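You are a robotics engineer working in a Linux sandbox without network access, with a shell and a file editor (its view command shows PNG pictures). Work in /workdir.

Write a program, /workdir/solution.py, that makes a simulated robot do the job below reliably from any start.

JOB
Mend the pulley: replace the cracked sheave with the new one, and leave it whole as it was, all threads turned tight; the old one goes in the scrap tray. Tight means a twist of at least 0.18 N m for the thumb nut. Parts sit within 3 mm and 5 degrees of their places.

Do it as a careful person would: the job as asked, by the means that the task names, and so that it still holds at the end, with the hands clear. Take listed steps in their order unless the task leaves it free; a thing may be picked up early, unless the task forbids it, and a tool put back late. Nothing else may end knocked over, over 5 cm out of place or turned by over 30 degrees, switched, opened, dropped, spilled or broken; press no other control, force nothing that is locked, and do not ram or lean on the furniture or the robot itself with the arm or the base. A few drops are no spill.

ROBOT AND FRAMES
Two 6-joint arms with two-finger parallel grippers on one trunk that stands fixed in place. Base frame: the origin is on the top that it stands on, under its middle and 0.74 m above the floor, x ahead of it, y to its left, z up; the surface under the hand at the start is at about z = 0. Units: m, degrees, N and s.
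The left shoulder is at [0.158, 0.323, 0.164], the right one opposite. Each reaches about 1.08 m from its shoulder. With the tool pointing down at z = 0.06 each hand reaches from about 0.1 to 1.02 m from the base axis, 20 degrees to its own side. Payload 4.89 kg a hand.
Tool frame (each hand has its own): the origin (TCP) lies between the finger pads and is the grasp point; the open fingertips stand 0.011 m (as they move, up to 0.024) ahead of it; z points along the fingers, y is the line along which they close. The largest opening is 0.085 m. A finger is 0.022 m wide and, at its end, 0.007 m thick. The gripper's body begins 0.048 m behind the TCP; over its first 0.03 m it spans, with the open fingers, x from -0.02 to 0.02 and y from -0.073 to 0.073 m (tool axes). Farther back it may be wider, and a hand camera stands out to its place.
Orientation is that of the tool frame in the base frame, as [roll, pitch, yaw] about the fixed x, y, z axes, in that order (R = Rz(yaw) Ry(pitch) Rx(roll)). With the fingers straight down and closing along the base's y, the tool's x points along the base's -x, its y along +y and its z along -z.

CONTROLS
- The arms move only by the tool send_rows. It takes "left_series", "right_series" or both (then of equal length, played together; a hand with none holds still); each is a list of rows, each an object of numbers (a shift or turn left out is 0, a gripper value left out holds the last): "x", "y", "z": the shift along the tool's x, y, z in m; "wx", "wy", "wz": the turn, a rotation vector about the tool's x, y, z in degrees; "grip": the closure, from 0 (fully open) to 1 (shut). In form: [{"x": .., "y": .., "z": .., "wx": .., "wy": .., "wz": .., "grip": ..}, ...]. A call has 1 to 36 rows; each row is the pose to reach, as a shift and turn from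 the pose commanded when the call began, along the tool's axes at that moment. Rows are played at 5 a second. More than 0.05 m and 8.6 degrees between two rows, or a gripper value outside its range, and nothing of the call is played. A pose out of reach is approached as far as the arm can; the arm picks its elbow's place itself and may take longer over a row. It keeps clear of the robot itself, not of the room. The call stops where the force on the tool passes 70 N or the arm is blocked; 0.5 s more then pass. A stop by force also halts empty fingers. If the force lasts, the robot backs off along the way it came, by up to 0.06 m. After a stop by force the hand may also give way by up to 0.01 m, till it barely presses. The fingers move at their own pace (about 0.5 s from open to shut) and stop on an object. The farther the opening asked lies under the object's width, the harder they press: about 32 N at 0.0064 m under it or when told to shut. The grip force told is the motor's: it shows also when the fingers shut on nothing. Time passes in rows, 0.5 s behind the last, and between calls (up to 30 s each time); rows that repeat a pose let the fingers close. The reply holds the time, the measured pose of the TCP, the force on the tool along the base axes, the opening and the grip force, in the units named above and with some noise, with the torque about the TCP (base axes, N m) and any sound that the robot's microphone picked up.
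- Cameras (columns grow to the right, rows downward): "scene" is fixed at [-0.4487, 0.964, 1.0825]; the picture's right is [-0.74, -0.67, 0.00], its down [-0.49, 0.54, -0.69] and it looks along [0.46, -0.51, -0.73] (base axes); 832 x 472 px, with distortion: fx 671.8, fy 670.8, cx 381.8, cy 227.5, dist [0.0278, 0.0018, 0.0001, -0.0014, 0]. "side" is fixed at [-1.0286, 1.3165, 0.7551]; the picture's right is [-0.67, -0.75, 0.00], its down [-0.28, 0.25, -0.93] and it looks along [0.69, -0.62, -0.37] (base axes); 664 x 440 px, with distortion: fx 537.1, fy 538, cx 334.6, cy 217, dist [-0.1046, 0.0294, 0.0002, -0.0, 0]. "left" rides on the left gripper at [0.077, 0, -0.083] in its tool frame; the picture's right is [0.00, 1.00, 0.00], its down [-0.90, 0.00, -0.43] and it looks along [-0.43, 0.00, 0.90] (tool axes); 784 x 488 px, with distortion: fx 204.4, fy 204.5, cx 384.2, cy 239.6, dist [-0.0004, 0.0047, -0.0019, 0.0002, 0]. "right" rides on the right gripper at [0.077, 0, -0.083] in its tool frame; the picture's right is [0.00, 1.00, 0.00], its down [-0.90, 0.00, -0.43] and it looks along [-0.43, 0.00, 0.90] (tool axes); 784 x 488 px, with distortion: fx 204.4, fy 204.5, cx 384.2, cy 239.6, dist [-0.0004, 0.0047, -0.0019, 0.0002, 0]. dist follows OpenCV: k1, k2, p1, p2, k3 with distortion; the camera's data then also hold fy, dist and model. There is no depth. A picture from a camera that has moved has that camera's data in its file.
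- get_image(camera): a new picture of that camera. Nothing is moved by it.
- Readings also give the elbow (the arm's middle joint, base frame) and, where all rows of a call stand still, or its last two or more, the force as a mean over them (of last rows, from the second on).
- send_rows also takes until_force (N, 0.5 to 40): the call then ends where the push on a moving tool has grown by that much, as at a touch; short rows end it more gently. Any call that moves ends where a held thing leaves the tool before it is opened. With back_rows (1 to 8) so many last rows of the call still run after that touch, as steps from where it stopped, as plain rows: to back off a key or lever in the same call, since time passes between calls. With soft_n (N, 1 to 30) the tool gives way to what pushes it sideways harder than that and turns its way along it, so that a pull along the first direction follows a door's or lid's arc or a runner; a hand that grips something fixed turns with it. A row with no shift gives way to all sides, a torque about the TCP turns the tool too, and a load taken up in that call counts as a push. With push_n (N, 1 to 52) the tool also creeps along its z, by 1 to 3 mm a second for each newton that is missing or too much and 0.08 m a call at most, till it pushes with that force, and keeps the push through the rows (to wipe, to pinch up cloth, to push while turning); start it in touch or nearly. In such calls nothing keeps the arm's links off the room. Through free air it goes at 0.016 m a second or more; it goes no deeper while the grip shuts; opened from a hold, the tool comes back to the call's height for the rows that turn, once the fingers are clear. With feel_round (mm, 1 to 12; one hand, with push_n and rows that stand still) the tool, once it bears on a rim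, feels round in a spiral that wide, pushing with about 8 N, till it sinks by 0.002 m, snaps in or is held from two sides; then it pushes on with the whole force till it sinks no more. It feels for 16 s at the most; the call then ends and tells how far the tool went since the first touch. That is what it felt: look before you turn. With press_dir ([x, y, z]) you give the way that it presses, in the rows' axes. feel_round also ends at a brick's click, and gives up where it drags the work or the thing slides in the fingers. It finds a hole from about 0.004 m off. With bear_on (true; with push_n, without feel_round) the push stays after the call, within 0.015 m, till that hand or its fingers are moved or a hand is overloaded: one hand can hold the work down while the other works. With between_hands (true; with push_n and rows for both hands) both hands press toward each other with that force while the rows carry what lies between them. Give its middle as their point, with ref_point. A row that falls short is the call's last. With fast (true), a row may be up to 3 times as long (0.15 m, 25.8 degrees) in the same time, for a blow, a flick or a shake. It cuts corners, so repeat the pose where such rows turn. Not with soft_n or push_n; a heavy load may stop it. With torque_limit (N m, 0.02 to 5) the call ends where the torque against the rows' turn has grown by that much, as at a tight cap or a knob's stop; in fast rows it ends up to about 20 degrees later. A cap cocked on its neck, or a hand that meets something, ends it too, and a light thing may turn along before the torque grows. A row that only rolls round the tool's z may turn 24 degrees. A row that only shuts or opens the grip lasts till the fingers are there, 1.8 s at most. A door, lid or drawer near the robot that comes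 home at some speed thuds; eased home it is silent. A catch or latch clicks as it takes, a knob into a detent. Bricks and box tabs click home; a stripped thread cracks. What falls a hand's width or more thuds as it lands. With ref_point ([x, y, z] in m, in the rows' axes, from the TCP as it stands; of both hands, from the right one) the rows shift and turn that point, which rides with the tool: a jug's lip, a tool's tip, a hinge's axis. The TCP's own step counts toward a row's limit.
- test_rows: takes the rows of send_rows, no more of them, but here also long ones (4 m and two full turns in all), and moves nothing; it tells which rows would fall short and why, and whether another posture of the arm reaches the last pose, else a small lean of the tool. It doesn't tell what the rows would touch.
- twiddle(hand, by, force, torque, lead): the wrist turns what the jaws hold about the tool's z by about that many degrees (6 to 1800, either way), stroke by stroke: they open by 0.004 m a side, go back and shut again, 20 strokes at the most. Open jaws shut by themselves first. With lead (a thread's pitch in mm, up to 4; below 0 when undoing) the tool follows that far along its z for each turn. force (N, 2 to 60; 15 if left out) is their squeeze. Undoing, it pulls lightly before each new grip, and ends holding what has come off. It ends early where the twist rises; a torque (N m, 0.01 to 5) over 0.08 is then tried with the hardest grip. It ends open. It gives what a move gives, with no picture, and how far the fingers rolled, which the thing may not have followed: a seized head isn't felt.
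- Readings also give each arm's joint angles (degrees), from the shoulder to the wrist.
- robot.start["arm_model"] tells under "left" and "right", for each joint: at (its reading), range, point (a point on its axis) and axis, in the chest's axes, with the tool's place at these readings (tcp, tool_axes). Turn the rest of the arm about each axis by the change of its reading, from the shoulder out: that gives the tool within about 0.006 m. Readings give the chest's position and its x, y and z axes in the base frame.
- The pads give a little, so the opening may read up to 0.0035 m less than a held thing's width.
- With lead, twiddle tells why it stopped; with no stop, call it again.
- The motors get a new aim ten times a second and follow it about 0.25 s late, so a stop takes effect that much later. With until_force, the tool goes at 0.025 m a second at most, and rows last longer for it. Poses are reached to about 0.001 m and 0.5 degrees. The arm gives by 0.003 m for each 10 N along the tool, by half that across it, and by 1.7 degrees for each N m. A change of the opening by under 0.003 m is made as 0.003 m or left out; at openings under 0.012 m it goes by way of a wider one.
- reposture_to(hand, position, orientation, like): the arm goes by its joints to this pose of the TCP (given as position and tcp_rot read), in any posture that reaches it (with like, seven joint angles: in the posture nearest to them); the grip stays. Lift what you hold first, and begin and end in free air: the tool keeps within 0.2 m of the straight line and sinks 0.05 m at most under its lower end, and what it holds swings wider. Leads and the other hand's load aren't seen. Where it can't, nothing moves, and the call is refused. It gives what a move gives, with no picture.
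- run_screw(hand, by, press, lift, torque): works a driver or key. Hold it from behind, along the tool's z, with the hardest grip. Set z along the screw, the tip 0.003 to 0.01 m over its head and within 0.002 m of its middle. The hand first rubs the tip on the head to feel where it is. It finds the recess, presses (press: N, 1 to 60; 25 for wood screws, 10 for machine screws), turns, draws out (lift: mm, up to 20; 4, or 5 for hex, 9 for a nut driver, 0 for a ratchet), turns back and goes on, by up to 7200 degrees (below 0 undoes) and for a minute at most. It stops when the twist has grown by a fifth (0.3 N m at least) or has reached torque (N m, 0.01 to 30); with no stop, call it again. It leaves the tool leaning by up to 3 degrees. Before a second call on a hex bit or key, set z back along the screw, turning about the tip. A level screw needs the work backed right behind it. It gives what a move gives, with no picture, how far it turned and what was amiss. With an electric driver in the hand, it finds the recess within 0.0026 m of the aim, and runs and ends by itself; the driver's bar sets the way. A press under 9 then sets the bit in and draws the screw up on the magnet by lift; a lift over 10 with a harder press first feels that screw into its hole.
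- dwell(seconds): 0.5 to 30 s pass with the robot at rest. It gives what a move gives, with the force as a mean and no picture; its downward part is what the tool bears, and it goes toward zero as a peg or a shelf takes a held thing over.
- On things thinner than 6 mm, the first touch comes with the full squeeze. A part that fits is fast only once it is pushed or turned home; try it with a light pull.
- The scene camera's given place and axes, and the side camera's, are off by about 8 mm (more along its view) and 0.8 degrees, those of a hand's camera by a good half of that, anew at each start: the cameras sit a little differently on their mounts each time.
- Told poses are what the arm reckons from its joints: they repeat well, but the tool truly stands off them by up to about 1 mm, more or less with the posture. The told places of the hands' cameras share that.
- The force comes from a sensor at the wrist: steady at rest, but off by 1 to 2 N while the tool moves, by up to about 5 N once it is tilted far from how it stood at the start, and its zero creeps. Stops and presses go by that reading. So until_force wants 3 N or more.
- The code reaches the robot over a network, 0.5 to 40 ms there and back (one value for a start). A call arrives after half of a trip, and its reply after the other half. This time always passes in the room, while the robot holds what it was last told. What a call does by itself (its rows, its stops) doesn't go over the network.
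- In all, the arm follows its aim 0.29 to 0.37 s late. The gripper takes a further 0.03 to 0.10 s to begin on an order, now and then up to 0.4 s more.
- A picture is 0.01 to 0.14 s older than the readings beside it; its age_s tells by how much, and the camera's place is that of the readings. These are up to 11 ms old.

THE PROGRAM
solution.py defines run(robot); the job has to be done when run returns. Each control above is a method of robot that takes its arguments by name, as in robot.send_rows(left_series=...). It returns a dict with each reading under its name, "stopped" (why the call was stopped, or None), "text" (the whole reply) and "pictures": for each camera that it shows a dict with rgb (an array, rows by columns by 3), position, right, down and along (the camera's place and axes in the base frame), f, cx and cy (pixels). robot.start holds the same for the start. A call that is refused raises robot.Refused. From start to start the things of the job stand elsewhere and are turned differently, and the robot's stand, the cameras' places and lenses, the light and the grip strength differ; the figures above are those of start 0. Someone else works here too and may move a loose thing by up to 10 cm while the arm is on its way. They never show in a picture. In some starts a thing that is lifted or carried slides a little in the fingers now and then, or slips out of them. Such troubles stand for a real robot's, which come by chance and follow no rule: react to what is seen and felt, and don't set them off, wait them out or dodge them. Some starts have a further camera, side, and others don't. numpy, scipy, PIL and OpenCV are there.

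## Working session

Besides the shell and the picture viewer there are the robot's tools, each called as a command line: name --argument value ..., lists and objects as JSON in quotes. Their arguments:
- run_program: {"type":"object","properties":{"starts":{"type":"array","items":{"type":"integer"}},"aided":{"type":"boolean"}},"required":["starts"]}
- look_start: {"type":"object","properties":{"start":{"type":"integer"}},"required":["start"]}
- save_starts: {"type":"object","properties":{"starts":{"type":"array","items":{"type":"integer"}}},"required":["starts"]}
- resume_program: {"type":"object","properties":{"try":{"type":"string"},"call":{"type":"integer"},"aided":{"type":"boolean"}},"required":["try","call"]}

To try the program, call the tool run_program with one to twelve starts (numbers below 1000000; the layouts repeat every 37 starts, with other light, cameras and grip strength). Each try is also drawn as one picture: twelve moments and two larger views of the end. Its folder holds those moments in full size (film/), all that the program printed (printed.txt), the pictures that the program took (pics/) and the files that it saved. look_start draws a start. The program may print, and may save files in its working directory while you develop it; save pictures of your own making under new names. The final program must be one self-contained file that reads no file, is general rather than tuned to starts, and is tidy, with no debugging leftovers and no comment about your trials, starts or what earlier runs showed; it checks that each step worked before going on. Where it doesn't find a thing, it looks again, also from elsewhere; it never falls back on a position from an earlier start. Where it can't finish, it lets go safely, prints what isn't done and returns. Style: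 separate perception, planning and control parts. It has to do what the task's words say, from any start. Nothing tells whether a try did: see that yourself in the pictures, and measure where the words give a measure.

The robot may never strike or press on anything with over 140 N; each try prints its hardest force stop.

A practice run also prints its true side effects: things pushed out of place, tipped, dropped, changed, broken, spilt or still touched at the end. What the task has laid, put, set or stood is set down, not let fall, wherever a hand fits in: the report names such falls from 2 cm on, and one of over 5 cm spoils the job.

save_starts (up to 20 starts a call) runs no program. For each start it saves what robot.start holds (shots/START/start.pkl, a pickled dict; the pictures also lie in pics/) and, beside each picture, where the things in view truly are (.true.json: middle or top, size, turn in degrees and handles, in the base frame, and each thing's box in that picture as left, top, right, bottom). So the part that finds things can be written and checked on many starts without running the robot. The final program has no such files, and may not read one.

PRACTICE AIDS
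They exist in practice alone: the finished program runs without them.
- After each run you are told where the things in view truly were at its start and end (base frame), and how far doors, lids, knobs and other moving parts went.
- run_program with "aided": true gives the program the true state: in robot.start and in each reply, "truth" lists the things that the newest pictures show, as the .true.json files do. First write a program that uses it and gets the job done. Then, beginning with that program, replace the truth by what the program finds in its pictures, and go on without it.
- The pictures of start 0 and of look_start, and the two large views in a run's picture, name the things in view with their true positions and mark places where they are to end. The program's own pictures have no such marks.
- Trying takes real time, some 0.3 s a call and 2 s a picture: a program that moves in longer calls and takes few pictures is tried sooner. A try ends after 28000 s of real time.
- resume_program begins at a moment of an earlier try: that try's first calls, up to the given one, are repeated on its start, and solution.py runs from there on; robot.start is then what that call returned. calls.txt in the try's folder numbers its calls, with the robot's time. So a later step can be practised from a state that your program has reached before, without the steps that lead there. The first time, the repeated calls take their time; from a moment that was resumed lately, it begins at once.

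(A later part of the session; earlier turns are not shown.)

run_program --starts '[4]' --aided true

```text
start 4: the program ran to its end; ended at 67 s after 55 calls; force stops 0; side effects: none; picture: runs/005_start4/film.png
truly, at the start (base frame, m): pulley shell middle [0.319, 0.17, 0.037], turned -98.0 degrees; sheave middle [0.225, 0.416, 0.007], turned -162.0 degrees; middle plate middle [0.316, 0.15, 0.039], turned -98.0 degrees; sheave middle [0.316, 0.15, 0.043], turned -98.0 degrees; outer cheek middle [0.316, 0.15, 0.055], turned -98.0 degrees; thumb nut middle [0.323, 0.195, 0.066], turned -98.0 degrees; thumb nut middle [0.31, 0.104, 0.066], turned -98.0 degrees; cracked sheave middle [0.316, 0.15, 0.019], turned -98.0 degrees; scrap top [0.317, -0.14, 0.004], turned -90.0 degrees; leaflet middle [0.577, 0.201, 0.133], turned -90.0 degrees; scrap tray middle [0.317, -0.14, 0.015], turned -90.0 degrees
truly, at the end (base frame, m): pulley shell middle [0.291, 0.166, 0.037], turned -73.0 degrees; sheave middle [0.225, 0.416, 0.007], turned -162.0 degrees; middle plate middle [0.297, 0.147, 0.039], turned -73.0 degrees; sheave middle [0.297, 0.146, 0.043], turned -73.0 degrees; outer cheek middle [0.297, 0.147, 0.055], turned -73.0 degrees; thumb nut middle [0.284, 0.191, 0.066], turned -73.0 degrees; thumb nut middle [0.31, 0.103, 0.066], turned -75.0 degrees; scrap top [0.317, -0.14, 0.004], turned -90.0 degrees; scrap tray middle [0.317, -0.14, 0.015], turned -90.0 degrees; leaflet middle [0.577, 0.201, 0.133], turned -90.0 degrees
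159.4] F [-1.9, 1.1, 25.8] T [-0.24, 0.11, -0.26] op 0.0248 None []
47.5 [0.3108, 0.106, 0.0836] [179.9, 0.2, -155.4] F [-3.2, -1.0, 25.8] T [-0.21, 0.2, -0.26] op 0.0248 None []
48.6 [0.3109, 0.1059, 0.0836] [179.9, 0.2, -151.4] F [-3.7, -0.3, 23.8] T [-0.26, 0.1, -0.26] op 0.0248 None []
49.8 [0.3107, 0.1059, 0.0836] [180.0, 0.3, -147.6] F [-2.5, 0.9, 25.8] T [-0.24, 0.04, -0.22] op 0.0248 None []
50.9 [0.3108, 0.1059, 0.0836] [179.9, 0.3, -143.3] F [-3.7, -0.8, 25.6] T [-0.27, 0.12, -0.22] op 0.0248 None []
52.0 [0.3107, 0.1058, 0.0836] [-180.0, 0.4, -139.6] F [-2.0, 0.8, 25.1] T [-0.25, 0.09, -0.2] op 0.0248 None []
53.1 [0.3107, 0.1058, 0.0836] [180.0, 0.3, -135.5] F [-1.5, 0.3, 25.1] T [-0.18, 0.17, -0.22] op 0.0252 None []
54.3 [0.3108, 0.1058, 0.0836] [179.9, 0.2, -131.5] F [-3.3, -0.8, 26.1] T [-0.26, 0.18, -0.22] op 0.0252 None []
55.4 [0.3109, 0.1058, 0.0836] [179.9, 0.1, -127.2] F [-3.6, -1.4, 26.0] T [-0.18, 0.14, -0.16] op 0.0252 None []
56.5 [0.3108, 0.1059, 0.0836] [179.9, 0.2, -123.5] F [-4.1, -1.2, 26.1] T [-0.2, 0.14, -0.18] op 0.0252 None []
57.7 [0.3109, 0.1058, 0.0836] [-180.0, 0.1, -119.2] F [-3.5, -1.3, 26.0] T [-0.25, 0.16, -0.19] op 0.0252 None []
     [('pulle', [0.293, 0.169, 0.037], -75.0, 0), ('thumb', [0.287, 0.193, 0.066], -75.0, 0), ('thumb', [0.31, 0.104, 0.066], -75.0, 0)]
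limit
58.7 [0.311, 0.1058, 0.0838] [180.0, 0.1, -120.1] F [-1.0, 1.8, 0.8] T [-0.18, 0.0, -0.02] op 0.0252 stopped in row 3 (right hand): the torque grew by the amount asked; the commanded pose is now the measured one [('stopped in row 3 (right hand)', 'the torque grew by the amount asked; the commanded pose is now the measured one')]
     [('pulle', [0.292, 0.168, 0.037], -74.0, 0), ('thumb', [0.284, 0.193, 0.066], -74.0, 0), ('thumb', [0.31, 0.104, 0.066], -75.0, 0)]
60.1 [0.311, 0.1057, 0.0838] [-180.0, 0.1, -119.6] F [-0.5, -0.4, 1.2] T [-0.01, -0.01, -0.07] op 0.0252 None []
62.4 [0.3109, 0.1053, 0.0863] [-179.7, 0.0, -119.5] F [-0.5, 0.0, -0.4] T [-0.17, -0.14, 0.0] op 0.0252 None []
64.6 [0.3104, 0.1053, 0.0898] [-179.9, 0.0, -119.5] F [-0.2, 0.4, -4.7] T [-0.24, -0.07, 0.01] op 0.0252 None []
65.8 [0.3104, 0.1053, 0.0898] [-179.9, 0.1, -119.5] F [-0.2, -0.1, -0.7] T [0.02, -0.03, 0.0] op 0.0341 None []
67.1 [0.3104, 0.1053, 0.0898] [-179.9, 0.1, -119.5] F [0.0, 0.1, -0.7] T [-0.01, 0.01, 0.0] op 0.0341 None []
     [('pulle', [0.291, 0.166, 0.037], -73.0, 0), ('thumb', [0.284, 0.191, 0.066], -73.0, 0), ('thumb', [0.31, 0.103, 0.066], -75.0, 0)]
```

```bash
cd /workdir/runs/; cd $(ls -d */ | tail -1); pwd; cut -c1-220 printed.txt
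```

```text
/workdir/runs/005_start4
11.0 [0.31, 0.1043, 0.0867] [179.6, 0.0, -135.0] F [0.0, 0.2, 0.0] T [-0.03, -0.01, 0.01] op 0.0428 None []
12.1 [0.3099, 0.1044, 0.0869] [179.6, 0.0, -135.0] F [-0.5, 0.2, 1.1] T [0.0, -0.02, 0.01] op 0.0256 None []
     [('pulle', [0.319, 0.17, 0.037], -98.0, 0), ('thumb', [0.323, 0.195, 0.066], -98.0, 0), ('thumb', [0.31, 0.104, 0.066], -98.0, 0)]
14.5 [0.3103, 0.1047, 0.0862] [179.7, 0.1, -135.0] F [-4.2, -5.0, 23.1] T [-0.14, 0.0, -0.01] op 0.0256 None []
15.6 [0.3106, 0.1049, 0.0847] [179.8, 0.3, -139.0] F [-1.7, -3.4, 20.4] T [-0.09, -0.02, -0.04] op 0.0252 None []
16.7 [0.3108, 0.1051, 0.0844] [179.8, 0.4, -142.7] F [-1.6, -3.9, 23.6] T [-0.11, 0.03, 0.06] op 0.0252 None []
17.9 [0.311, 0.1053, 0.0842] [179.9, 0.1, -146.7] F [-2.6, -4.8, 26.2] T [-0.11, -0.04, 0.14] op 0.0252 None []
19.0 [0.3111, 0.1053, 0.0841] [179.9, 0.2, -150.4] F [-3.0, -1.3, 25.9] T [-0.18, 0.13, 0.21] op 0.0252 None []
20.1 [0.3111, 0.1053, 0.0842] [-180.0, 0.3, -154.6] F [-0.2, -1.3, 22.9] T [-0.18, 0.04, 0.19] op 0.0252 None []
21.2 [0.3111, 0.1053, 0.0841] [179.9, 0.4, -158.4] F [-0.1, -2.3, 25.6] T [-0.3, -0.03, 0.2] op 0.0252 None []
22.4 [0.3111, 0.1054, 0.0841] [179.9, 0.4, -162.4] F [-0.4, -1.8, 25.4] T [-0.37, -0.04, 0.23] op 0.0252 None []
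23.7 [0.3113, 0.1054, 0.0841] [179.9, 0.3, -166.7] F [-0.3, -2.1, 25.6] T [-0.21, -0.05, 0.16] op 0.0248 None []
24.8 [0.3115, 0.1054, 0.0837] [179.9, 0.2, -170.6] F [0.1, -2.2, 25.1] T [-0.29, -0.09, 0.25] op 0.0248 None []
26.0 [0.3114, 0.1054, 0.0837] [179.9, 0.4, -174.4] F [-0.6, -1.9, 25.9] T [-0.23, 0.02, 0.27] op 0.0248 None []
27.1 [0.3115, 0.1054, 0.0837] [179.9, 0.2, -178.5] F [0.4, -2.0, 25.5] T [-0.34, -0.03, 0.24] op 0.0248 None []
28.2 [0.3117, 0.1054, 0.0837] [179.8, 0.2, 177.7] F [0.2, -2.4, 25.4] T [-0.3, -0.1, 0.26] op 0.0248 None []
29.4 [0.3118, 0.1054, 0.0837] [179.8, 0.1, 173.8] F [0.4, -2.4, 25.3] T [-0.34, -0.12, 0.25] op 0.0248 None []
30.5 [0.3118, 0.1054, 0.0837] [179.9, 0.4, 169.7] F [0.2, -2.2, 25.3] T [-0.26, 0.07, 0.3] op 0.0252 None []
     [('pulle', [0.331, 0.169, 0.037], -108.0, 0), ('thumb', [0.339, 0.193, 0.066], -108.0, 0), ('thumb', [0.31, 0.105, 0.066], -145.0, 0)]
back
31.7 [0.312, 0.1054, 0.0837] [179.8, 0.1, 169.7] F [0.5, -1.3, 23.0] T [-0.33, -0.07, -0.2] op 0.0248 None []
32.8 [0.3119, 0.1055, 0.0837] [179.8, 0.2, 170.2] F [-0.3, -1.5, 25.8] T [-0.29, 0.13, -0.29] op 0.0248 None []
33.9 [0.3118, 0.1055, 0.0837] [179.8, 0.2, 171.1] F [-0.5, -1.8, 26.1] T [-0.24, 0.12, -0.3] op 0.0248 None []
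35.1 [0.3118, 0.1056, 0.0837] [179.8, 0.3, 172.4] F [0.1, -1.6, 25.6] T [-0.26, 0.19, -0.28] op 0.0248 None []
36.2 [0.3118, 0.1056, 0.0837] [179.9, 0.2, 173.6] F [-0.6, -1.0, 23.3] T [-0.27, 0.02, -0.28] op 0.0248 None []
37.3 [0.3117, 0.1057, 0.0837] [179.9, 0.2, 174.6] F [-0.2, -1.9, 25.6] T [-0.21, 0.15, -0.31] op 0.0248 None []
38.5 [0.3118, 0.1057, 0.0837] [179.8, 0.2, 175.7] F [-0.4, 1.8, 22.8] T [-0.26, 0.18, -0.25] op 0.0248 None []
39.6 [0.3117, 0.1058, 0.0837] [179.8, 0.3, 176.2] F [-0.7, -1.5, 25.5] T [-0.28, 0.07, -0.33] op 0.0248 None []
40.7 [0.3116, 0.1057, 0.0837] [179.9, 0.2, -179.6] F [-0.9, -2.3, 25.7] T [-0.19, 0.08, -0.23] op 0.0248 None []
41.8 [0.3115, 0.1058, 0.0837] [179.8, 0.2, -175.6] F [-1.6, 1.4, 25.6] T [-0.26, 0.15, -0.24] op 0.0248 None []
43.0 [0.3113, 0.1058, 0.0837] [179.8, 0.2, -171.3] F [-1.9, 1.3, 25.4] T [-0.29, 0.16, -0.23] op 0.0248 None []
44.1 [0.3111, 0.1058, 0.0837] [179.8, 0.3, -167.5] F [-1.6, 0.8, 25.5] T [-0.23, 0.18, -0.23] op 0.0248 None []
45.2 [0.3109, 0.106, 0.0836] [179.8, 0.2, -163.5] F [-1.8, 1.3, 25.1] T [-0.29, 0.17, -0.21] op 0.0248 None []
46.4 [0.3107, 0.106, 0.0836] [179.8, 0.3, -159.4] F [-1.9, 1.1, 25.8] T [-0.24, 0.11, -0.26] op 0.0248 None []
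47.5 [0.3108, 0.106, 0.0836] [179.9, 0.2, -155.4] F [-3.2, -1.0, 25.8] T [-0.21, 0.2, -0.26] op 0.0248 None []
48.6 [0.3109, 0.1059, 0.0836] [179.9, 0.2, -151.4] F [-3.7, -0.3, 23.8] T [-0.26, 0.1, -0.26] op 0.0248 None []
49.8 [0.3107, 0.1059, 0.0836] [180.0, 0.3, -147.6] F [-2.5, 0.9, 25.8] T [-0.24, 0.04, -0.22] op 0.0248 None []
50.9 [0.3108, 0.1059, 0.0836] [179.9, 0.3, -143.3] F [-3.7, -0.8, 25.6] T [-0.27, 0.12, -0.22] op 0.0248 None []
52.0 [0.3107, 0.1058, 0.0836] [-180.0, 0.4, -139.6] F [-2.0, 0.8, 25.1] T [-0.25, 0.09, -0.2] op 0.0248 None []
53.1 [0.3107, 0.1058, 0.0836] [180.0, 0.3, -135.5] F [-1.5, 0.3, 25.1] T [-0.18, 0.17, -0.22] op 0.0252 None []
54.3 [0.3108, 0.1058, 0.0836] [179.9, 0.2, -131.5] F [-3.3, -0.8, 26.1] T [-0.26, 0.18, -0.22] op 0.0252 None []
55.4 [0.3109, 0.1058, 0.0836] [179.9, 0.1, -127.2] F [-3.6, -1.4, 26.0] T [-0.18, 0.14, -0.16] op 0.0252 None []
56.5 [0.3108, 0.1059, 0.0836] [179.9, 0.2, -123.5] F [-4.1, -1.2, 26.1] T [-0.2, 0.14, -0.18] op 0.0252 None []
57.7 [0.3109, 0.1058, 0.0836] [-180.0, 0.1, -119.2] F [-3.5, -1.3, 26.0] T [-0.25, 0.16, -0.19] op 0.0252 None []
     [('pulle', [0.293, 0.169, 0.037], -75.0, 0), ('thumb', [0.287, 0.193, 0.066], -75.0, 0), ('thumb', [0.31, 0.104, 0.066], -75.0, 0)]
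limit
58.7 [0.311, 0.1058, 0.0838] [180.0, 0.1, -120.1] F [-1.0, 1.8, 0.8] T [-0.18, 0.0, -0.02] op 0.0252 stopped in row 3 (right hand): the torque grew by the amount asked; the commanded pose is now the measured one [('stopp
     [('pulle', [0.292, 0.168, 0.037], -74.0, 0), ('thumb', [0.284, 0.193, 0.066], -74.0, 0), ('thumb', [0.31, 0.104, 0.066], -75.0, 0)]
60.1 [0.311, 0.1057, 0.0838] [-180.0, 0.1, -119.6] F [-0.5, -0.4, 1.2] T [-0.01, -0.01, -0.07] op 0.0252 None []
62.4 [0.3109, 0.1053, 0.0863] [-179.7, 0.0, -119.5] F [-0.5, 0.0, -0.4] T [-0.17, -0.14, 0.0] op 0.0252 None []
64.6 [0.3104, 0.1053, 0.0898] [-179.9, 0.0, -119.5] F [-0.2, 0.4, -4.7] T [-0.24, -0.07, 0.01] op 0.0252 None []
65.8 [0.3104, 0.1053, 0.0898] [-179.9, 0.1, -119.5] F [-0.2, -0.1, -0.7] T [0.02, -0.03, 0.0] op 0.0341 None []
67.1 [0.3104, 0.1053, 0.0898] [-179.9, 0.1, -119.5] F [0.0, 0.1, -0.7] T [-0.01, 0.01, 0.0] op 0.0341 None []
     [('pulle', [0.291, 0.166, 0.037], -73.0, 0), ('thumb', [0.284, 0.191, 0.066], -73.0, 0), ('thumb', [0.31, 0.103, 0.066], -75.0, 0)]
```

```bash
cd /workdir/dev && cat > xlib.py <<'E'
import numpy as np, pickle, json, time, os
import cv2
from scipy.spatial.transform import Rotation as Ro
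np.set_printoptions(precision=4,suppress=True,linewidth=200)
def rz(d): return Ro.from_euler('z',d,degrees=True).as_matrix()
def ry(d): return Ro.from_euler('y',d,degrees=True).as_matrix()
def rx(d): return Ro.from_euler('x',d,degrees=True).as_matrix()
DOWN=np.diag([-1.,1,-1])
def down(yaw,tilt=0): return rz(yaw)@DOWN@ry(tilt)
class X:
    def __init__(s,robot):
        s.r=robot; s.last=robot.start; s.log=[]; s.n=0
        s.cmd={h:s.pose(h) for h in('left','right')}
    def pose(s,h):
        return np.array(s.last[h+'_position']),Ro.from_euler('xyz',s.last[h+'_tcp_rot'],degrees=True).as_matrix()
    def take(s,rep,tag=''):
        if 'right_position' in rep: s.last=rep
        s.log.append((tag,rep)); return rep
    def err(s,h):
        p,R=s.pose(h);pc,Rc=s.cmd[h]
        return np.round((p-pc)*1000,1),np.round(Ro.from_matrix(R@Rc.T).as_rotvec(degrees=True),1)
    def show(s,h='right',tag=''):
        l=s.last
        print(tag,l['time_s'],l[h+'_position'],'e',*s.err(h),'F',l.get(h+'_mean force',l[h+'_contact_force']),'T',l[h+'_ft_torque'],'op',l[h+'_opening'],'q7',l[h+'_joint angles'][6],l['stopped'] or '',[ (k,v) for k,v in l.items() if k not in s.r.start and 'mean' not in k and 'allow' not in k and 'stopped' not in k] or '')
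    def send(s,h,rows,**k):
        rows=[{a:float(b) for a,b in r.items()} for r in rows]
        rep=s.take(s.r.send_rows(**{h+'_series':rows},**k),'move')
        p,R=s.cmd[h]; r=rows[-1]
        s.cmd[h]=(p+R@np.array([r.get(a,0) for a in 'xyz']),R@Ro.from_rotvec([r.get('w'+a,0) for a in 'xyz'],degrees=True).as_matrix())
        if rep['stopped']: s.cmd[h]=s.pose(h)
        return rep
    def rows(s,h,p,R,step=0.03,ang=8,grip=None,n=None):
        p0,R0=s.cmd[h]
        if p is None:p=p0
        if R is None:R=R0
        d=R0.T@(np.array(p)-p0); w=Ro.from_matrix(R0.T@R).as_rotvec(degrees=True)
        n=n or int(max(1,np.ceil(np.linalg.norm(d)/step),np.ceil(np.linalg.norm(w)/ang)))
        out=[]
        for i in range(1,n+1):
            a=d*i/n;b=w*i/n
            r=dict(x=a[0],y=a[1],z=a[2],wx=b[0],wy=b[1],wz=b[2])
            if grip is not None:r['grip']=float(grip)
            out.append(r)
        return out
    def move(s,h,p=None,R=None,step=0.04,ang=8,grip=None,hold=0,**k):
        while True:
            rows=s.rows(h,p,R,step,ang,grip)
            part=rows[:32]
            if len(rows)<=32: part=part+[part[-1]]*hold
            rep=s.send(h,part,**k)
            if rep['stopped']: print('STOP',rep['stopped'])
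            if len(rows)<=32 or rep['stopped']: return rep
    def roll(s,h,deg,z=0,**k):
        n=int(np.ceil(abs(deg)/23.5))
        return s.send(h,[{'wz':deg*(i+1)/n,'z':z*(i+1)/n} for i in range(n)],**k)
    def grip(s,h,g):
        return s.send(h,[{'grip':float(g)}])
    def pic(s,c,tag=''):
        return s.take(s.r.get_image(camera=c),'pic '+tag)
    def save(s,name='log.pkl'):
        pickle.dump(s.log,open(name,'wb'))
def truth(rep,name):
    return [t for t in things(rep) if t['name']==name]
def things(rep):
    t=rep.get('truth',[])
    return t['things'] if isinstance(t,dict) else t
def tr(x,cam='right',names=('pulley shell','thumb nut')):
    rep=x.pic(cam)
    print('    ',[(t['name'][:5],t['centre'],t['yaw'],t['tilt']) for t in things(rep) if t['name'] in names])
    return rep
E
cat > e4.py <<'E'
def run(robot):
    x=X(robot)
    c=np.array(truth(robot.start,'outer cheek')[0]['centre']); yaw=truth(robot.start,'outer cheek')[0]['yaw']
    n=sorted([t['centre'] for t in truth(robot.start,'thumb nut')],key=lambda v:v[1])
    x.move('left',[0.25,0.7,0.35])
    x.move('right',[c[0],c[1],0.30],down(0))
    p=n[0]
    x.move('right',[p[0],p[1],0.12],down(0),grip=0.55,hold=2); x.show()
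    q7=x.last['right_joint angles'][6]
    x.roll('right',160-q7); x.show()
    x.send('right',[{'z':0.011},{'z':0.022},{'z':0.033}]); x.show()
    try:
      for k in range(14):
        x.grip('right',1); x.show(tag='grip')
        try: x.roll('right',-320,z=-0.00089)
        except robot.Refused as e:
            print('refused',e); x.roll('right',-320); x.send('right',[{'z':-0.00089}])
        x.show(tag='turn %d'%k)
        if k>=5:
            x.send('right',[{'z':-0.002}]*4); x.show(tag='pull')
            rep=tr(x)
            f=x.last['right_mean force'][2]
            sh=truth(rep,'pulley shell')[0]
            nz=max(t['centre'][2] for t in truth(rep,'thumb nut'))
            if nz>0.0795 : break
            x.send('right',[{'z':0.002}]); 
        elif k%2==0: tr(x)
        x.grip('right',0.58)
        x.roll('right',320,fast=True); x.show(tag='back')
      x.move('right',x.cmd['right'][0]+[0,0,0.02],hold=3); x.show(); tr(x)
    finally: x.save()
E
cat xlib.py e4.py > ../solution.py
```

```text
(no output)
```

run_program --starts '[4,10,11]' --aided true

```text
start 4: the program ran to its end; ended at 166 s after 93 calls; force stops 0; side effects: none; picture: runs/006_start4/film.png
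truly, at the start (base frame, m): pulley shell middle [0.319, 0.17, 0.037], turned -98.0 degrees; sheave middle [0.225, 0.416, 0.007], turned -162.0 degrees; middle plate middle [0.316, 0.15, 0.039], turned -98.0 degrees; sheave middle [0.316, 0.15, 0.043], turned -98.0 degrees; outer cheek middle [0.316, 0.15, 0.055], turned -98.0 degrees; thumb nut middle [0.323, 0.195, 0.066], turned -98.0 degrees; thumb nut middle [0.31, 0.104, 0.066], turned -98.0 degrees; cracked sheave middle [0.316, 0.15, 0.019], turned -98.0 degrees; scrap top [0.317, -0.14, 0.004], turned -90.0 degrees; leaflet middle [0.577, 0.201, 0.133], turned -90.0 degrees; scrap tray middle [0.317, -0.14, 0.015], turned -90.0 degrees
truly, at the end (base frame, m): pulley shell middle [0.319, 0.17, 0.037], turned -98.0 degrees; sheave middle [0.225, 0.416, 0.007], turned -162.0 degrees; middle plate middle [0.316, 0.149, 0.039], turned -98.0 degrees; outer cheek middle [0.316, 0.149, 0.055], turned -98.0 degrees; thumb nut middle [0.322, 0.195, 0.066], turned -98.0 degrees; thumb nut middle [0.31, 0.103, 0.072], turned 65.0 degrees; scrap top [0.317, -0.14, 0.004], turned -90.0 degrees; scrap tray middle [0.317, -0.14, 0.015], turned -90.0 degrees; leaflet middle [0.577, 0.201, 0.133], turned -90.0 degrees
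thumb', [0.31, 0.104, 0.075], -176.0, 0)]
back 128.5 [0.3102, 0.1037, 0.0967] e [ 0.2 -0.3 -0.1] [-0.2 -0.  -0.2] F [-0.6, 0.0, -0.2] T [0.01, -0.09, 0.0] op 0.0356 q7 160.3  
grip 129.6 [0.3102, 0.1037, 0.0967] e [ 0.2 -0.3 -0.1] [-0.2 -0.   0.3] F [-0.97, -0.03, -0.01] T [0.03, -0.11, 0.0] op 0.0256 q7 159.8  
turn 11 133.2 [0.3101, 0.1038, 0.0976] e [ 0.1 -0.2 -0.1] [-0.1 -0.1 -0.1] F [-0.1, 0.1, -0.4] T [-0.01, -0.02, 0.01] op 0.0256 q7 -159.8  
pull 134.7 [0.3099, 0.1038, 0.0994] e [-0.1 -0.2 -0.3] [-0.1 -0.1 -0.1] F [-0.45, 0.09, -0.72] T [0.01, -0.09, 0.01] op 0.0256 q7 -159.8  
     [('pulle', [0.319, 0.17, 0.037], -98.0, 0), ('thumb', [0.322, 0.195, 0.066], -98.0, 0), ('thumb', [0.31, 0.104, 0.075], 144.0, 0)]
back 140.3 [0.3103, 0.1039, 0.0974] e [ 0.3 -0.1 -0.3] [-0.1 -0.1  0. ] F [-0.5, -0.1, 0.0] T [0.02, -0.07, 0.01] op 0.0356 q7 160.1  
grip 141.5 [0.3104, 0.1039, 0.0974] e [ 0.4 -0.1 -0.3] [-0.1 -0.1  0. ] F [-0.46, -0.16, 0.36] T [0.02, -0.1, 0.0] op 0.0252 q7 160.1  
turn 12 145.0 [0.3102, 0.1038, 0.0983] e [ 0.2 -0.2 -0.3] [-0.1  0.  -0.1] F [-0.5, -0.1, 0.1] T [0.01, -0.08, 0.02] op 0.0252 q7 -159.8  
pull 146.5 [0.3101, 0.1036, 0.1007] e [ 0.1 -0.4  0.1] [-0.1  0.  -0.1] F [-0.52, 0.03, -0.53] T [0.06, -0.12, 0.0] op 0.0252 q7 -159.8  
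     [('pulle', [0.319, 0.17, 0.037], -98.0, 0), ('thumb', [0.322, 0.195, 0.066], -98.0, 0), ('thumb', [0.31, 0.103, 0.076], 104.0, 0)]
back 152.3 [0.31, 0.1038, 0.0984] e [ 0.  -0.2 -0.2] [-0.  -0.1 -0.1] F [-0.8, 0.1, 0.1] T [-0.01, -0.12, 0.0] op 0.036 q7 160.1  
grip 153.4 [0.3101, 0.1038, 0.0984] e [ 0.1 -0.2 -0.2] [-0.  -0.1 -0.1] F [-0.53, -0.08, 0.31] T [0.06, -0.06, 0.01] op 0.026 q7 160.2  
turn 13 156.9 [0.3098, 0.1037, 0.0993] e [-0.2 -0.3 -0.2] [-0.2 -0.1  0. ] F [-0.6, 0.3, 0.0] T [-0.05, -0.09, -0.02] op 0.026 q7 -159.9  
pull 158.5 [0.3099, 0.1037, 0.1013] e [-0.1 -0.3 -0.2] [-0.2 -0.1  0.1] F [-0.53, 0.1, -0.37] T [-0.05, -0.05, -0.01] op 0.026 q7 -160.0  
     [('pulle', [0.319, 0.17, 0.037], -98.0, 0), ('thumb', [0.322, 0.195, 0.066], -98.0, 0), ('thumb', [0.31, 0.103, 0.075], 64.0, 0)]
back 164.1 [0.3097, 0.1035, 0.0994] e [-0.3 -0.5 -0.1] [-0.2  0.2  0.1] F [-0.8, -0.1, 0.5] T [0.02, -0.12, -0.01] op 0.0356 q7 159.9  
 165.6 [0.3098, 0.1036, 0.1193] e [-0.2 -0.4 -0.2] [-0.2  0.2  0.2] F [-0.6, -0.12, -0.13] T [-0.01, -0.09, 0.01] op 0.0356 q7 159.8  
     [('pulle', [0.319, 0.17, 0.037], -98.0, 0), ('thumb', [0.322, 0.195, 0.066], -98.0, 0), ('thumb', [0.31, 0.103, 0.072], 65.0, 0)]

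start 10: the program ran to its end; ended at 162 s after 93 calls; force stops 0; side effects: none; picture: runs/006_start10/film.png
truly, at the start (base frame, m): pulley shell middle [0.293, 0.138, 0.037], turned -74.0 degrees; sheave middle [0.337, 0.423, 0.007], turned 122.0 degrees; middle plate middle [0.299, 0.118, 0.039], turned -74.0 degrees; sheave middle [0.299, 0.118, 0.043], turned -74.0 degrees; outer cheek middle [0.299, 0.118, 0.055], turned -74.0 degrees; thumb nut middle [0.286, 0.162, 0.066], turned -74.0 degrees; thumb nut middle [0.312, 0.074, 0.066], turned -74.0 degrees; cracked sheave middle [0.299, 0.118, 0.019], turned -74.0 degrees; scrap top [0.317, -0.14, 0.004], turned -90.0 degrees; leaflet middle [0.57, 0.08, 0.133], turned -93.0 degrees; scrap tray middle [0.317, -0.14, 0.015], turned -90.0 degrees
truly, at the end (base frame, m): pulley shell middle [0.293, 0.137, 0.037], turned -73.0 degrees; sheave middle [0.337, 0.423, 0.007], turned 122.0 degrees; middle plate middle [0.299, 0.117, 0.039], turned -73.0 degrees; sheave middle [0.299, 0.117, 0.043], turned -73.0 degrees; outer cheek middle [0.299, 0.117, 0.055], turned -73.0 degrees; thumb nut middle [0.286, 0.161, 0.066], turned -73.0 degrees; thumb nut middle [0.312, 0.073, 0.072], turned 84.0 degrees; cracked sheave middle [0.299, 0.117, 0.019], turned -73.0 degrees; scrap tray middle [0.317, -0.14, 0.015], turned -90.0 degrees; leaflet middle [0.57, 0.08, 0.133], turned -93.0 degrees
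61, 0.066], -73.0, 0), ('thumb', [0.312, 0.073, 0.076], -154.0, 1)]
back 125.4 [0.3123, 0.0741, 0.0964] e [ 0.3  0.1 -0.4] [ 0.2 -0.1  0.1] F [0.0, -0.5, 0.8] T [0.05, 0.01, 0.01] op 0.036 q7 160.0  
grip 126.5 [0.3123, 0.0741, 0.0964] e [ 0.3  0.1 -0.4] [ 0.3 -0.1  0.1] F [-0.25, -0.12, 0.66] T [-0.01, -0.03, 0.02] op 0.0252 q7 160.0  
turn 11 130.0 [0.3125, 0.0742, 0.0974] e [ 0.5  0.2 -0.3] [ 0.2 -0.1  0. ] F [0.6, 0.0, 0.5] T [0.0, 0.06, 0.01] op 0.0252 q7 -160.0  
pull 131.5 [0.3125, 0.0739, 0.0992] e [ 0.5 -0.1 -0.5] [ 0.1 -0.   0. ] F [0.61, -0.15, -0.35] T [0.01, 0.06, 0.01] op 0.0252 q7 -160.0  
     [('pulle', [0.293, 0.137, 0.037], -73.0, 0), ('thumb', [0.286, 0.161, 0.066], -73.0, 0), ('thumb', [0.312, 0.073, 0.075], 165.0, 0)]
back 137.0 [0.3124, 0.0739, 0.0978] e [ 0.4 -0.1  0.1] [ 0.2  0.  -0.1] F [-0.5, -0.1, 0.3] T [-0.01, -0.08, 0.01] op 0.0353 q7 160.1  
grip 138.1 [0.3124, 0.0739, 0.0979] e [ 0.4 -0.1  0.2] [ 0.2  0.  -0.1] F [-0.27, -0.16, 0.6] T [-0.02, -0.04, 0.02] op 0.0255 q7 160.1  
turn 12 141.6 [0.3123, 0.074, 0.0984] e [ 0.3  0.  -0.2] [-0.1  0.  -0.2] F [0.2, 0.1, 0.4] T [0.03, -0.03, 0.02] op 0.0255 q7 -159.7  
pull 143.1 [0.3123, 0.074, 0.0999] e [ 0.3  0.  -0.7] [-0.2  0.1 -0.2] F [-0.35, 0.11, 0.38] T [-0.05, -0.03, 0.01] op 0.0255 q7 -159.7  
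     [('pulle', [0.293, 0.137, 0.037], -73.0, 0), ('thumb', [0.286, 0.161, 0.066], -73.0, 0), ('thumb', [0.312, 0.073, 0.075], 125.0, 1)]
back 148.6 [0.312, 0.0742, 0.0987] e [0.  0.2 0.1] [-0.1 -0.2 -0. ] F [0.4, -0.1, 0.8] T [0.0, 0.06, -0.01] op 0.0357 q7 160.1  
grip 149.6 [0.312, 0.0742, 0.0988] e [0.  0.2 0.2] [-0.1 -0.2 -0. ] F [0.32, -0.13, 0.83] T [0.04, 0.01, 0.01] op 0.0259 q7 160.2  
turn 13 153.2 [0.312, 0.074, 0.0991] e [ 0.   0.  -0.4] [ 0.1 -0.2  0.1] F [0.5, 0.2, 0.2] T [-0.03, 0.05, 0.01] op 0.0259 q7 -160.0  
pull 154.7 [0.3119, 0.0741, 0.1014] e [-0.1  0.1 -0.1] [ 0.  -0.1  0. ] F [0.02, 0.26, -0.16] T [-0.08, 0.05, 0.0] op 0.0259 q7 -160.0  
     [('pulle', [0.293, 0.137, 0.037], -73.0, 0), ('thumb', [0.286, 0.161, 0.066], -73.0, 0), ('thumb', [0.312, 0.073, 0.075], 84.0, 0)]
back 160.2 [0.3119, 0.0742, 0.0991] e [-0.1  0.2 -0.4] [0.2 0.2 0.1] F [0.6, -0.5, 0.4] T [0.07, 0.08, 0.01] op 0.0357 q7 159.9  
 161.7 [0.3118, 0.0741, 0.1196] e [-0.2  0.1  0.1] [0.2 0.2 0.3] F [0.4, 0.33, 0.77] T [-0.09, 0.07, 0.0] op 0.0357 q7 159.7  
     [('pulle', [0.293, 0.137, 0.037], -73.0, 0), ('thumb', [0.286, 0.161, 0.066], -73.0, 0), ('thumb', [0.312, 0.073, 0.072], 84.0, 0)]

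start 11: the program ran to its end; ended at 157 s after 93 calls; force stops 0; side effects: none; picture: runs/006_start11/film.png
truly, at the start (base frame, m): pulley shell middle [0.345, 0.132, 0.037], turned -107.0 degrees; sheave middle [0.314, 0.42, 0.007], turned -74.0 degrees; middle plate middle [0.339, 0.112, 0.039], turned -107.0 degrees; sheave middle [0.339, 0.112, 0.043], turned -107.0 degrees; outer cheek middle [0.339, 0.112, 0.055], turned -107.0 degrees; thumb nut middle [0.352, 0.156, 0.066], turned -107.0 degrees; thumb nut middle [0.326, 0.068, 0.066], turned -107.0 degrees; cracked sheave middle [0.339, 0.112, 0.019], turned -107.0 degrees; scrap top [0.317, -0.14, 0.004], turned -90.0 degrees; leaflet middle [0.552, 0.255, 0.133], turned -84.0 degrees; scrap tray middle [0.317, -0.14, 0.015], turned -90.0 degrees
truly, at the end (base frame, m): pulley shell middle [0.345, 0.132, 0.037], turned -107.0 degrees; sheave middle [0.314, 0.42, 0.007], turned -74.0 degrees; middle plate middle [0.339, 0.112, 0.039], turned -107.0 degrees; outer cheek middle [0.339, 0.112, 0.055], turned -107.0 degrees; thumb nut middle [0.353, 0.156, 0.066], turned -107.0 degrees; thumb nut middle [0.326, 0.068, 0.072], turned 55.0 degrees; scrap top [0.317, -0.14, 0.004], turned -90.0 degrees; scrap tray middle [0.317, -0.14, 0.015], turned -90.0 degrees; leaflet middle [0.552, 0.255, 0.133], turned -84.0 degrees
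 0.066], -107.0, 0), ('thumb', [0.326, 0.068, 0.075], 175.0, 0)]
back 121.9 [0.3257, 0.0677, 0.0965] e [-0.3 -0.3 -0.3] [-0.1 -0.2 -0.1] F [0.0, 0.2, 0.0] T [-0.03, 0.0, 0.01] op 0.036 q7 160.1  
grip 123.0 [0.3257, 0.0677, 0.0965] e [-0.3 -0.3 -0.3] [-0.1 -0.2 -0. ] F [0.08, -0.04, 0.08] T [-0.01, 0.01, 0.01] op 0.0252 q7 160.1  
turn 11 126.4 [0.3257, 0.0679, 0.0973] e [-0.3 -0.1 -0.4] [-0.1 -0.  -0.1] F [0.1, 0.0, -0.4] T [0.02, -0.01, 0.0] op 0.0252 q7 -159.9  
pull 127.8 [0.3258, 0.0679, 0.0992] e [-0.2 -0.1 -0.5] [-0.1 -0.  -0.1] F [0.02, -0.1, -0.59] T [0.02, 0.0, 0.01] op 0.0252 q7 -159.9  
     [('pulle', [0.345, 0.132, 0.037], -107.0, 0), ('thumb', [0.353, 0.156, 0.066], -107.0, 0), ('thumb', [0.326, 0.068, 0.075], 135.0, 0)]
back 133.1 [0.3256, 0.0679, 0.0976] e [-0.4 -0.1 -0.1] [-0.1 -0.1 -0.4] F [0.1, -0.2, -0.3] T [0.03, 0.03, 0.02] op 0.0352 q7 160.4  
grip 134.1 [0.3256, 0.0679, 0.0977] e [-0.4 -0.1  0. ] [-0.  -0.1  0.2] F [-0.09, -0.12, 0.14] T [0.03, -0.03, 0.01] op 0.0256 q7 159.9  
turn 12 137.5 [0.3256, 0.068, 0.0981] e [-0.4  0.  -0.5] [-0.2 -0.   0.1] F [0.3, 0.0, -0.3] T [0.03, 0.02, 0.01] op 0.0256 q7 -160.1  
pull 138.9 [0.3254, 0.0679, 0.1001] e [-0.6 -0.1 -0.5] [-0.2 -0.   0. ] F [0.07, 0.01, -0.68] T [0.02, 0.0, 0.01] op 0.0256 q7 -160.0  
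     [('pulle', [0.345, 0.132, 0.037], -107.0, 0), ('thumb', [0.353, 0.156, 0.066], -107.0, 0), ('thumb', [0.326, 0.068, 0.075], 95.0, 0)]
back 144.2 [0.3259, 0.068, 0.0981] e [-0.1  0.  -0.5] [ 0.1 -0.  -0.3] F [0.2, -0.2, -0.2] T [0.02, 0.03, 0.0] op 0.0356 q7 160.2  
grip 145.2 [0.3258, 0.068, 0.0983] e [-0.2  0.  -0.3] [0.1 0.1 0.2] F [-0.12, -0.28, -0.03] T [0.08, 0.02, 0.0] op 0.026 q7 159.7  
turn 13 148.6 [0.3261, 0.0681, 0.0996] e [0.1 0.1 0.1] [-0.3 -0.1  0.2] F [0.1, 0.1, -0.4] T [0.05, 0.0, 0.0] op 0.026 q7 -160.1  
pull 150.0 [0.326, 0.0679, 0.1013] e [ 0.  -0.1 -0.2] [-0.3 -0.1  0. ] F [0.13, -0.42, -0.63] T [0.06, 0.04, 0.0] op 0.026 q7 -159.9  
     [('pulle', [0.345, 0.132, 0.037], -107.0, 0), ('thumb', [0.353, 0.156, 0.066], -107.0, 0), ('thumb', [0.326, 0.068, 0.075], 55.0, 0)]
back 155.4 [0.3258, 0.0681, 0.099] e [-0.2  0.1 -0.5] [-0.1  0.   0.2] F [0.2, -0.1, 0.0] T [0.01, 0.03, 0.0] op 0.0356 q7 159.8  
 156.8 [0.3257, 0.0679, 0.1194] e [-0.3 -0.1 -0.1] [-0.1  0.   0.1] F [0.17, -0.47, -0.14] T [0.08, 0.06, 0.0] op 0.0356 q7 159.8  
     [('pulle', [0.345, 0.132, 0.037], -107.0, 0), ('thumb', [0.353, 0.156, 0.066], -107.0, 0), ('thumb', [0.326, 0.068, 0.072], 55.0, 0)]
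```

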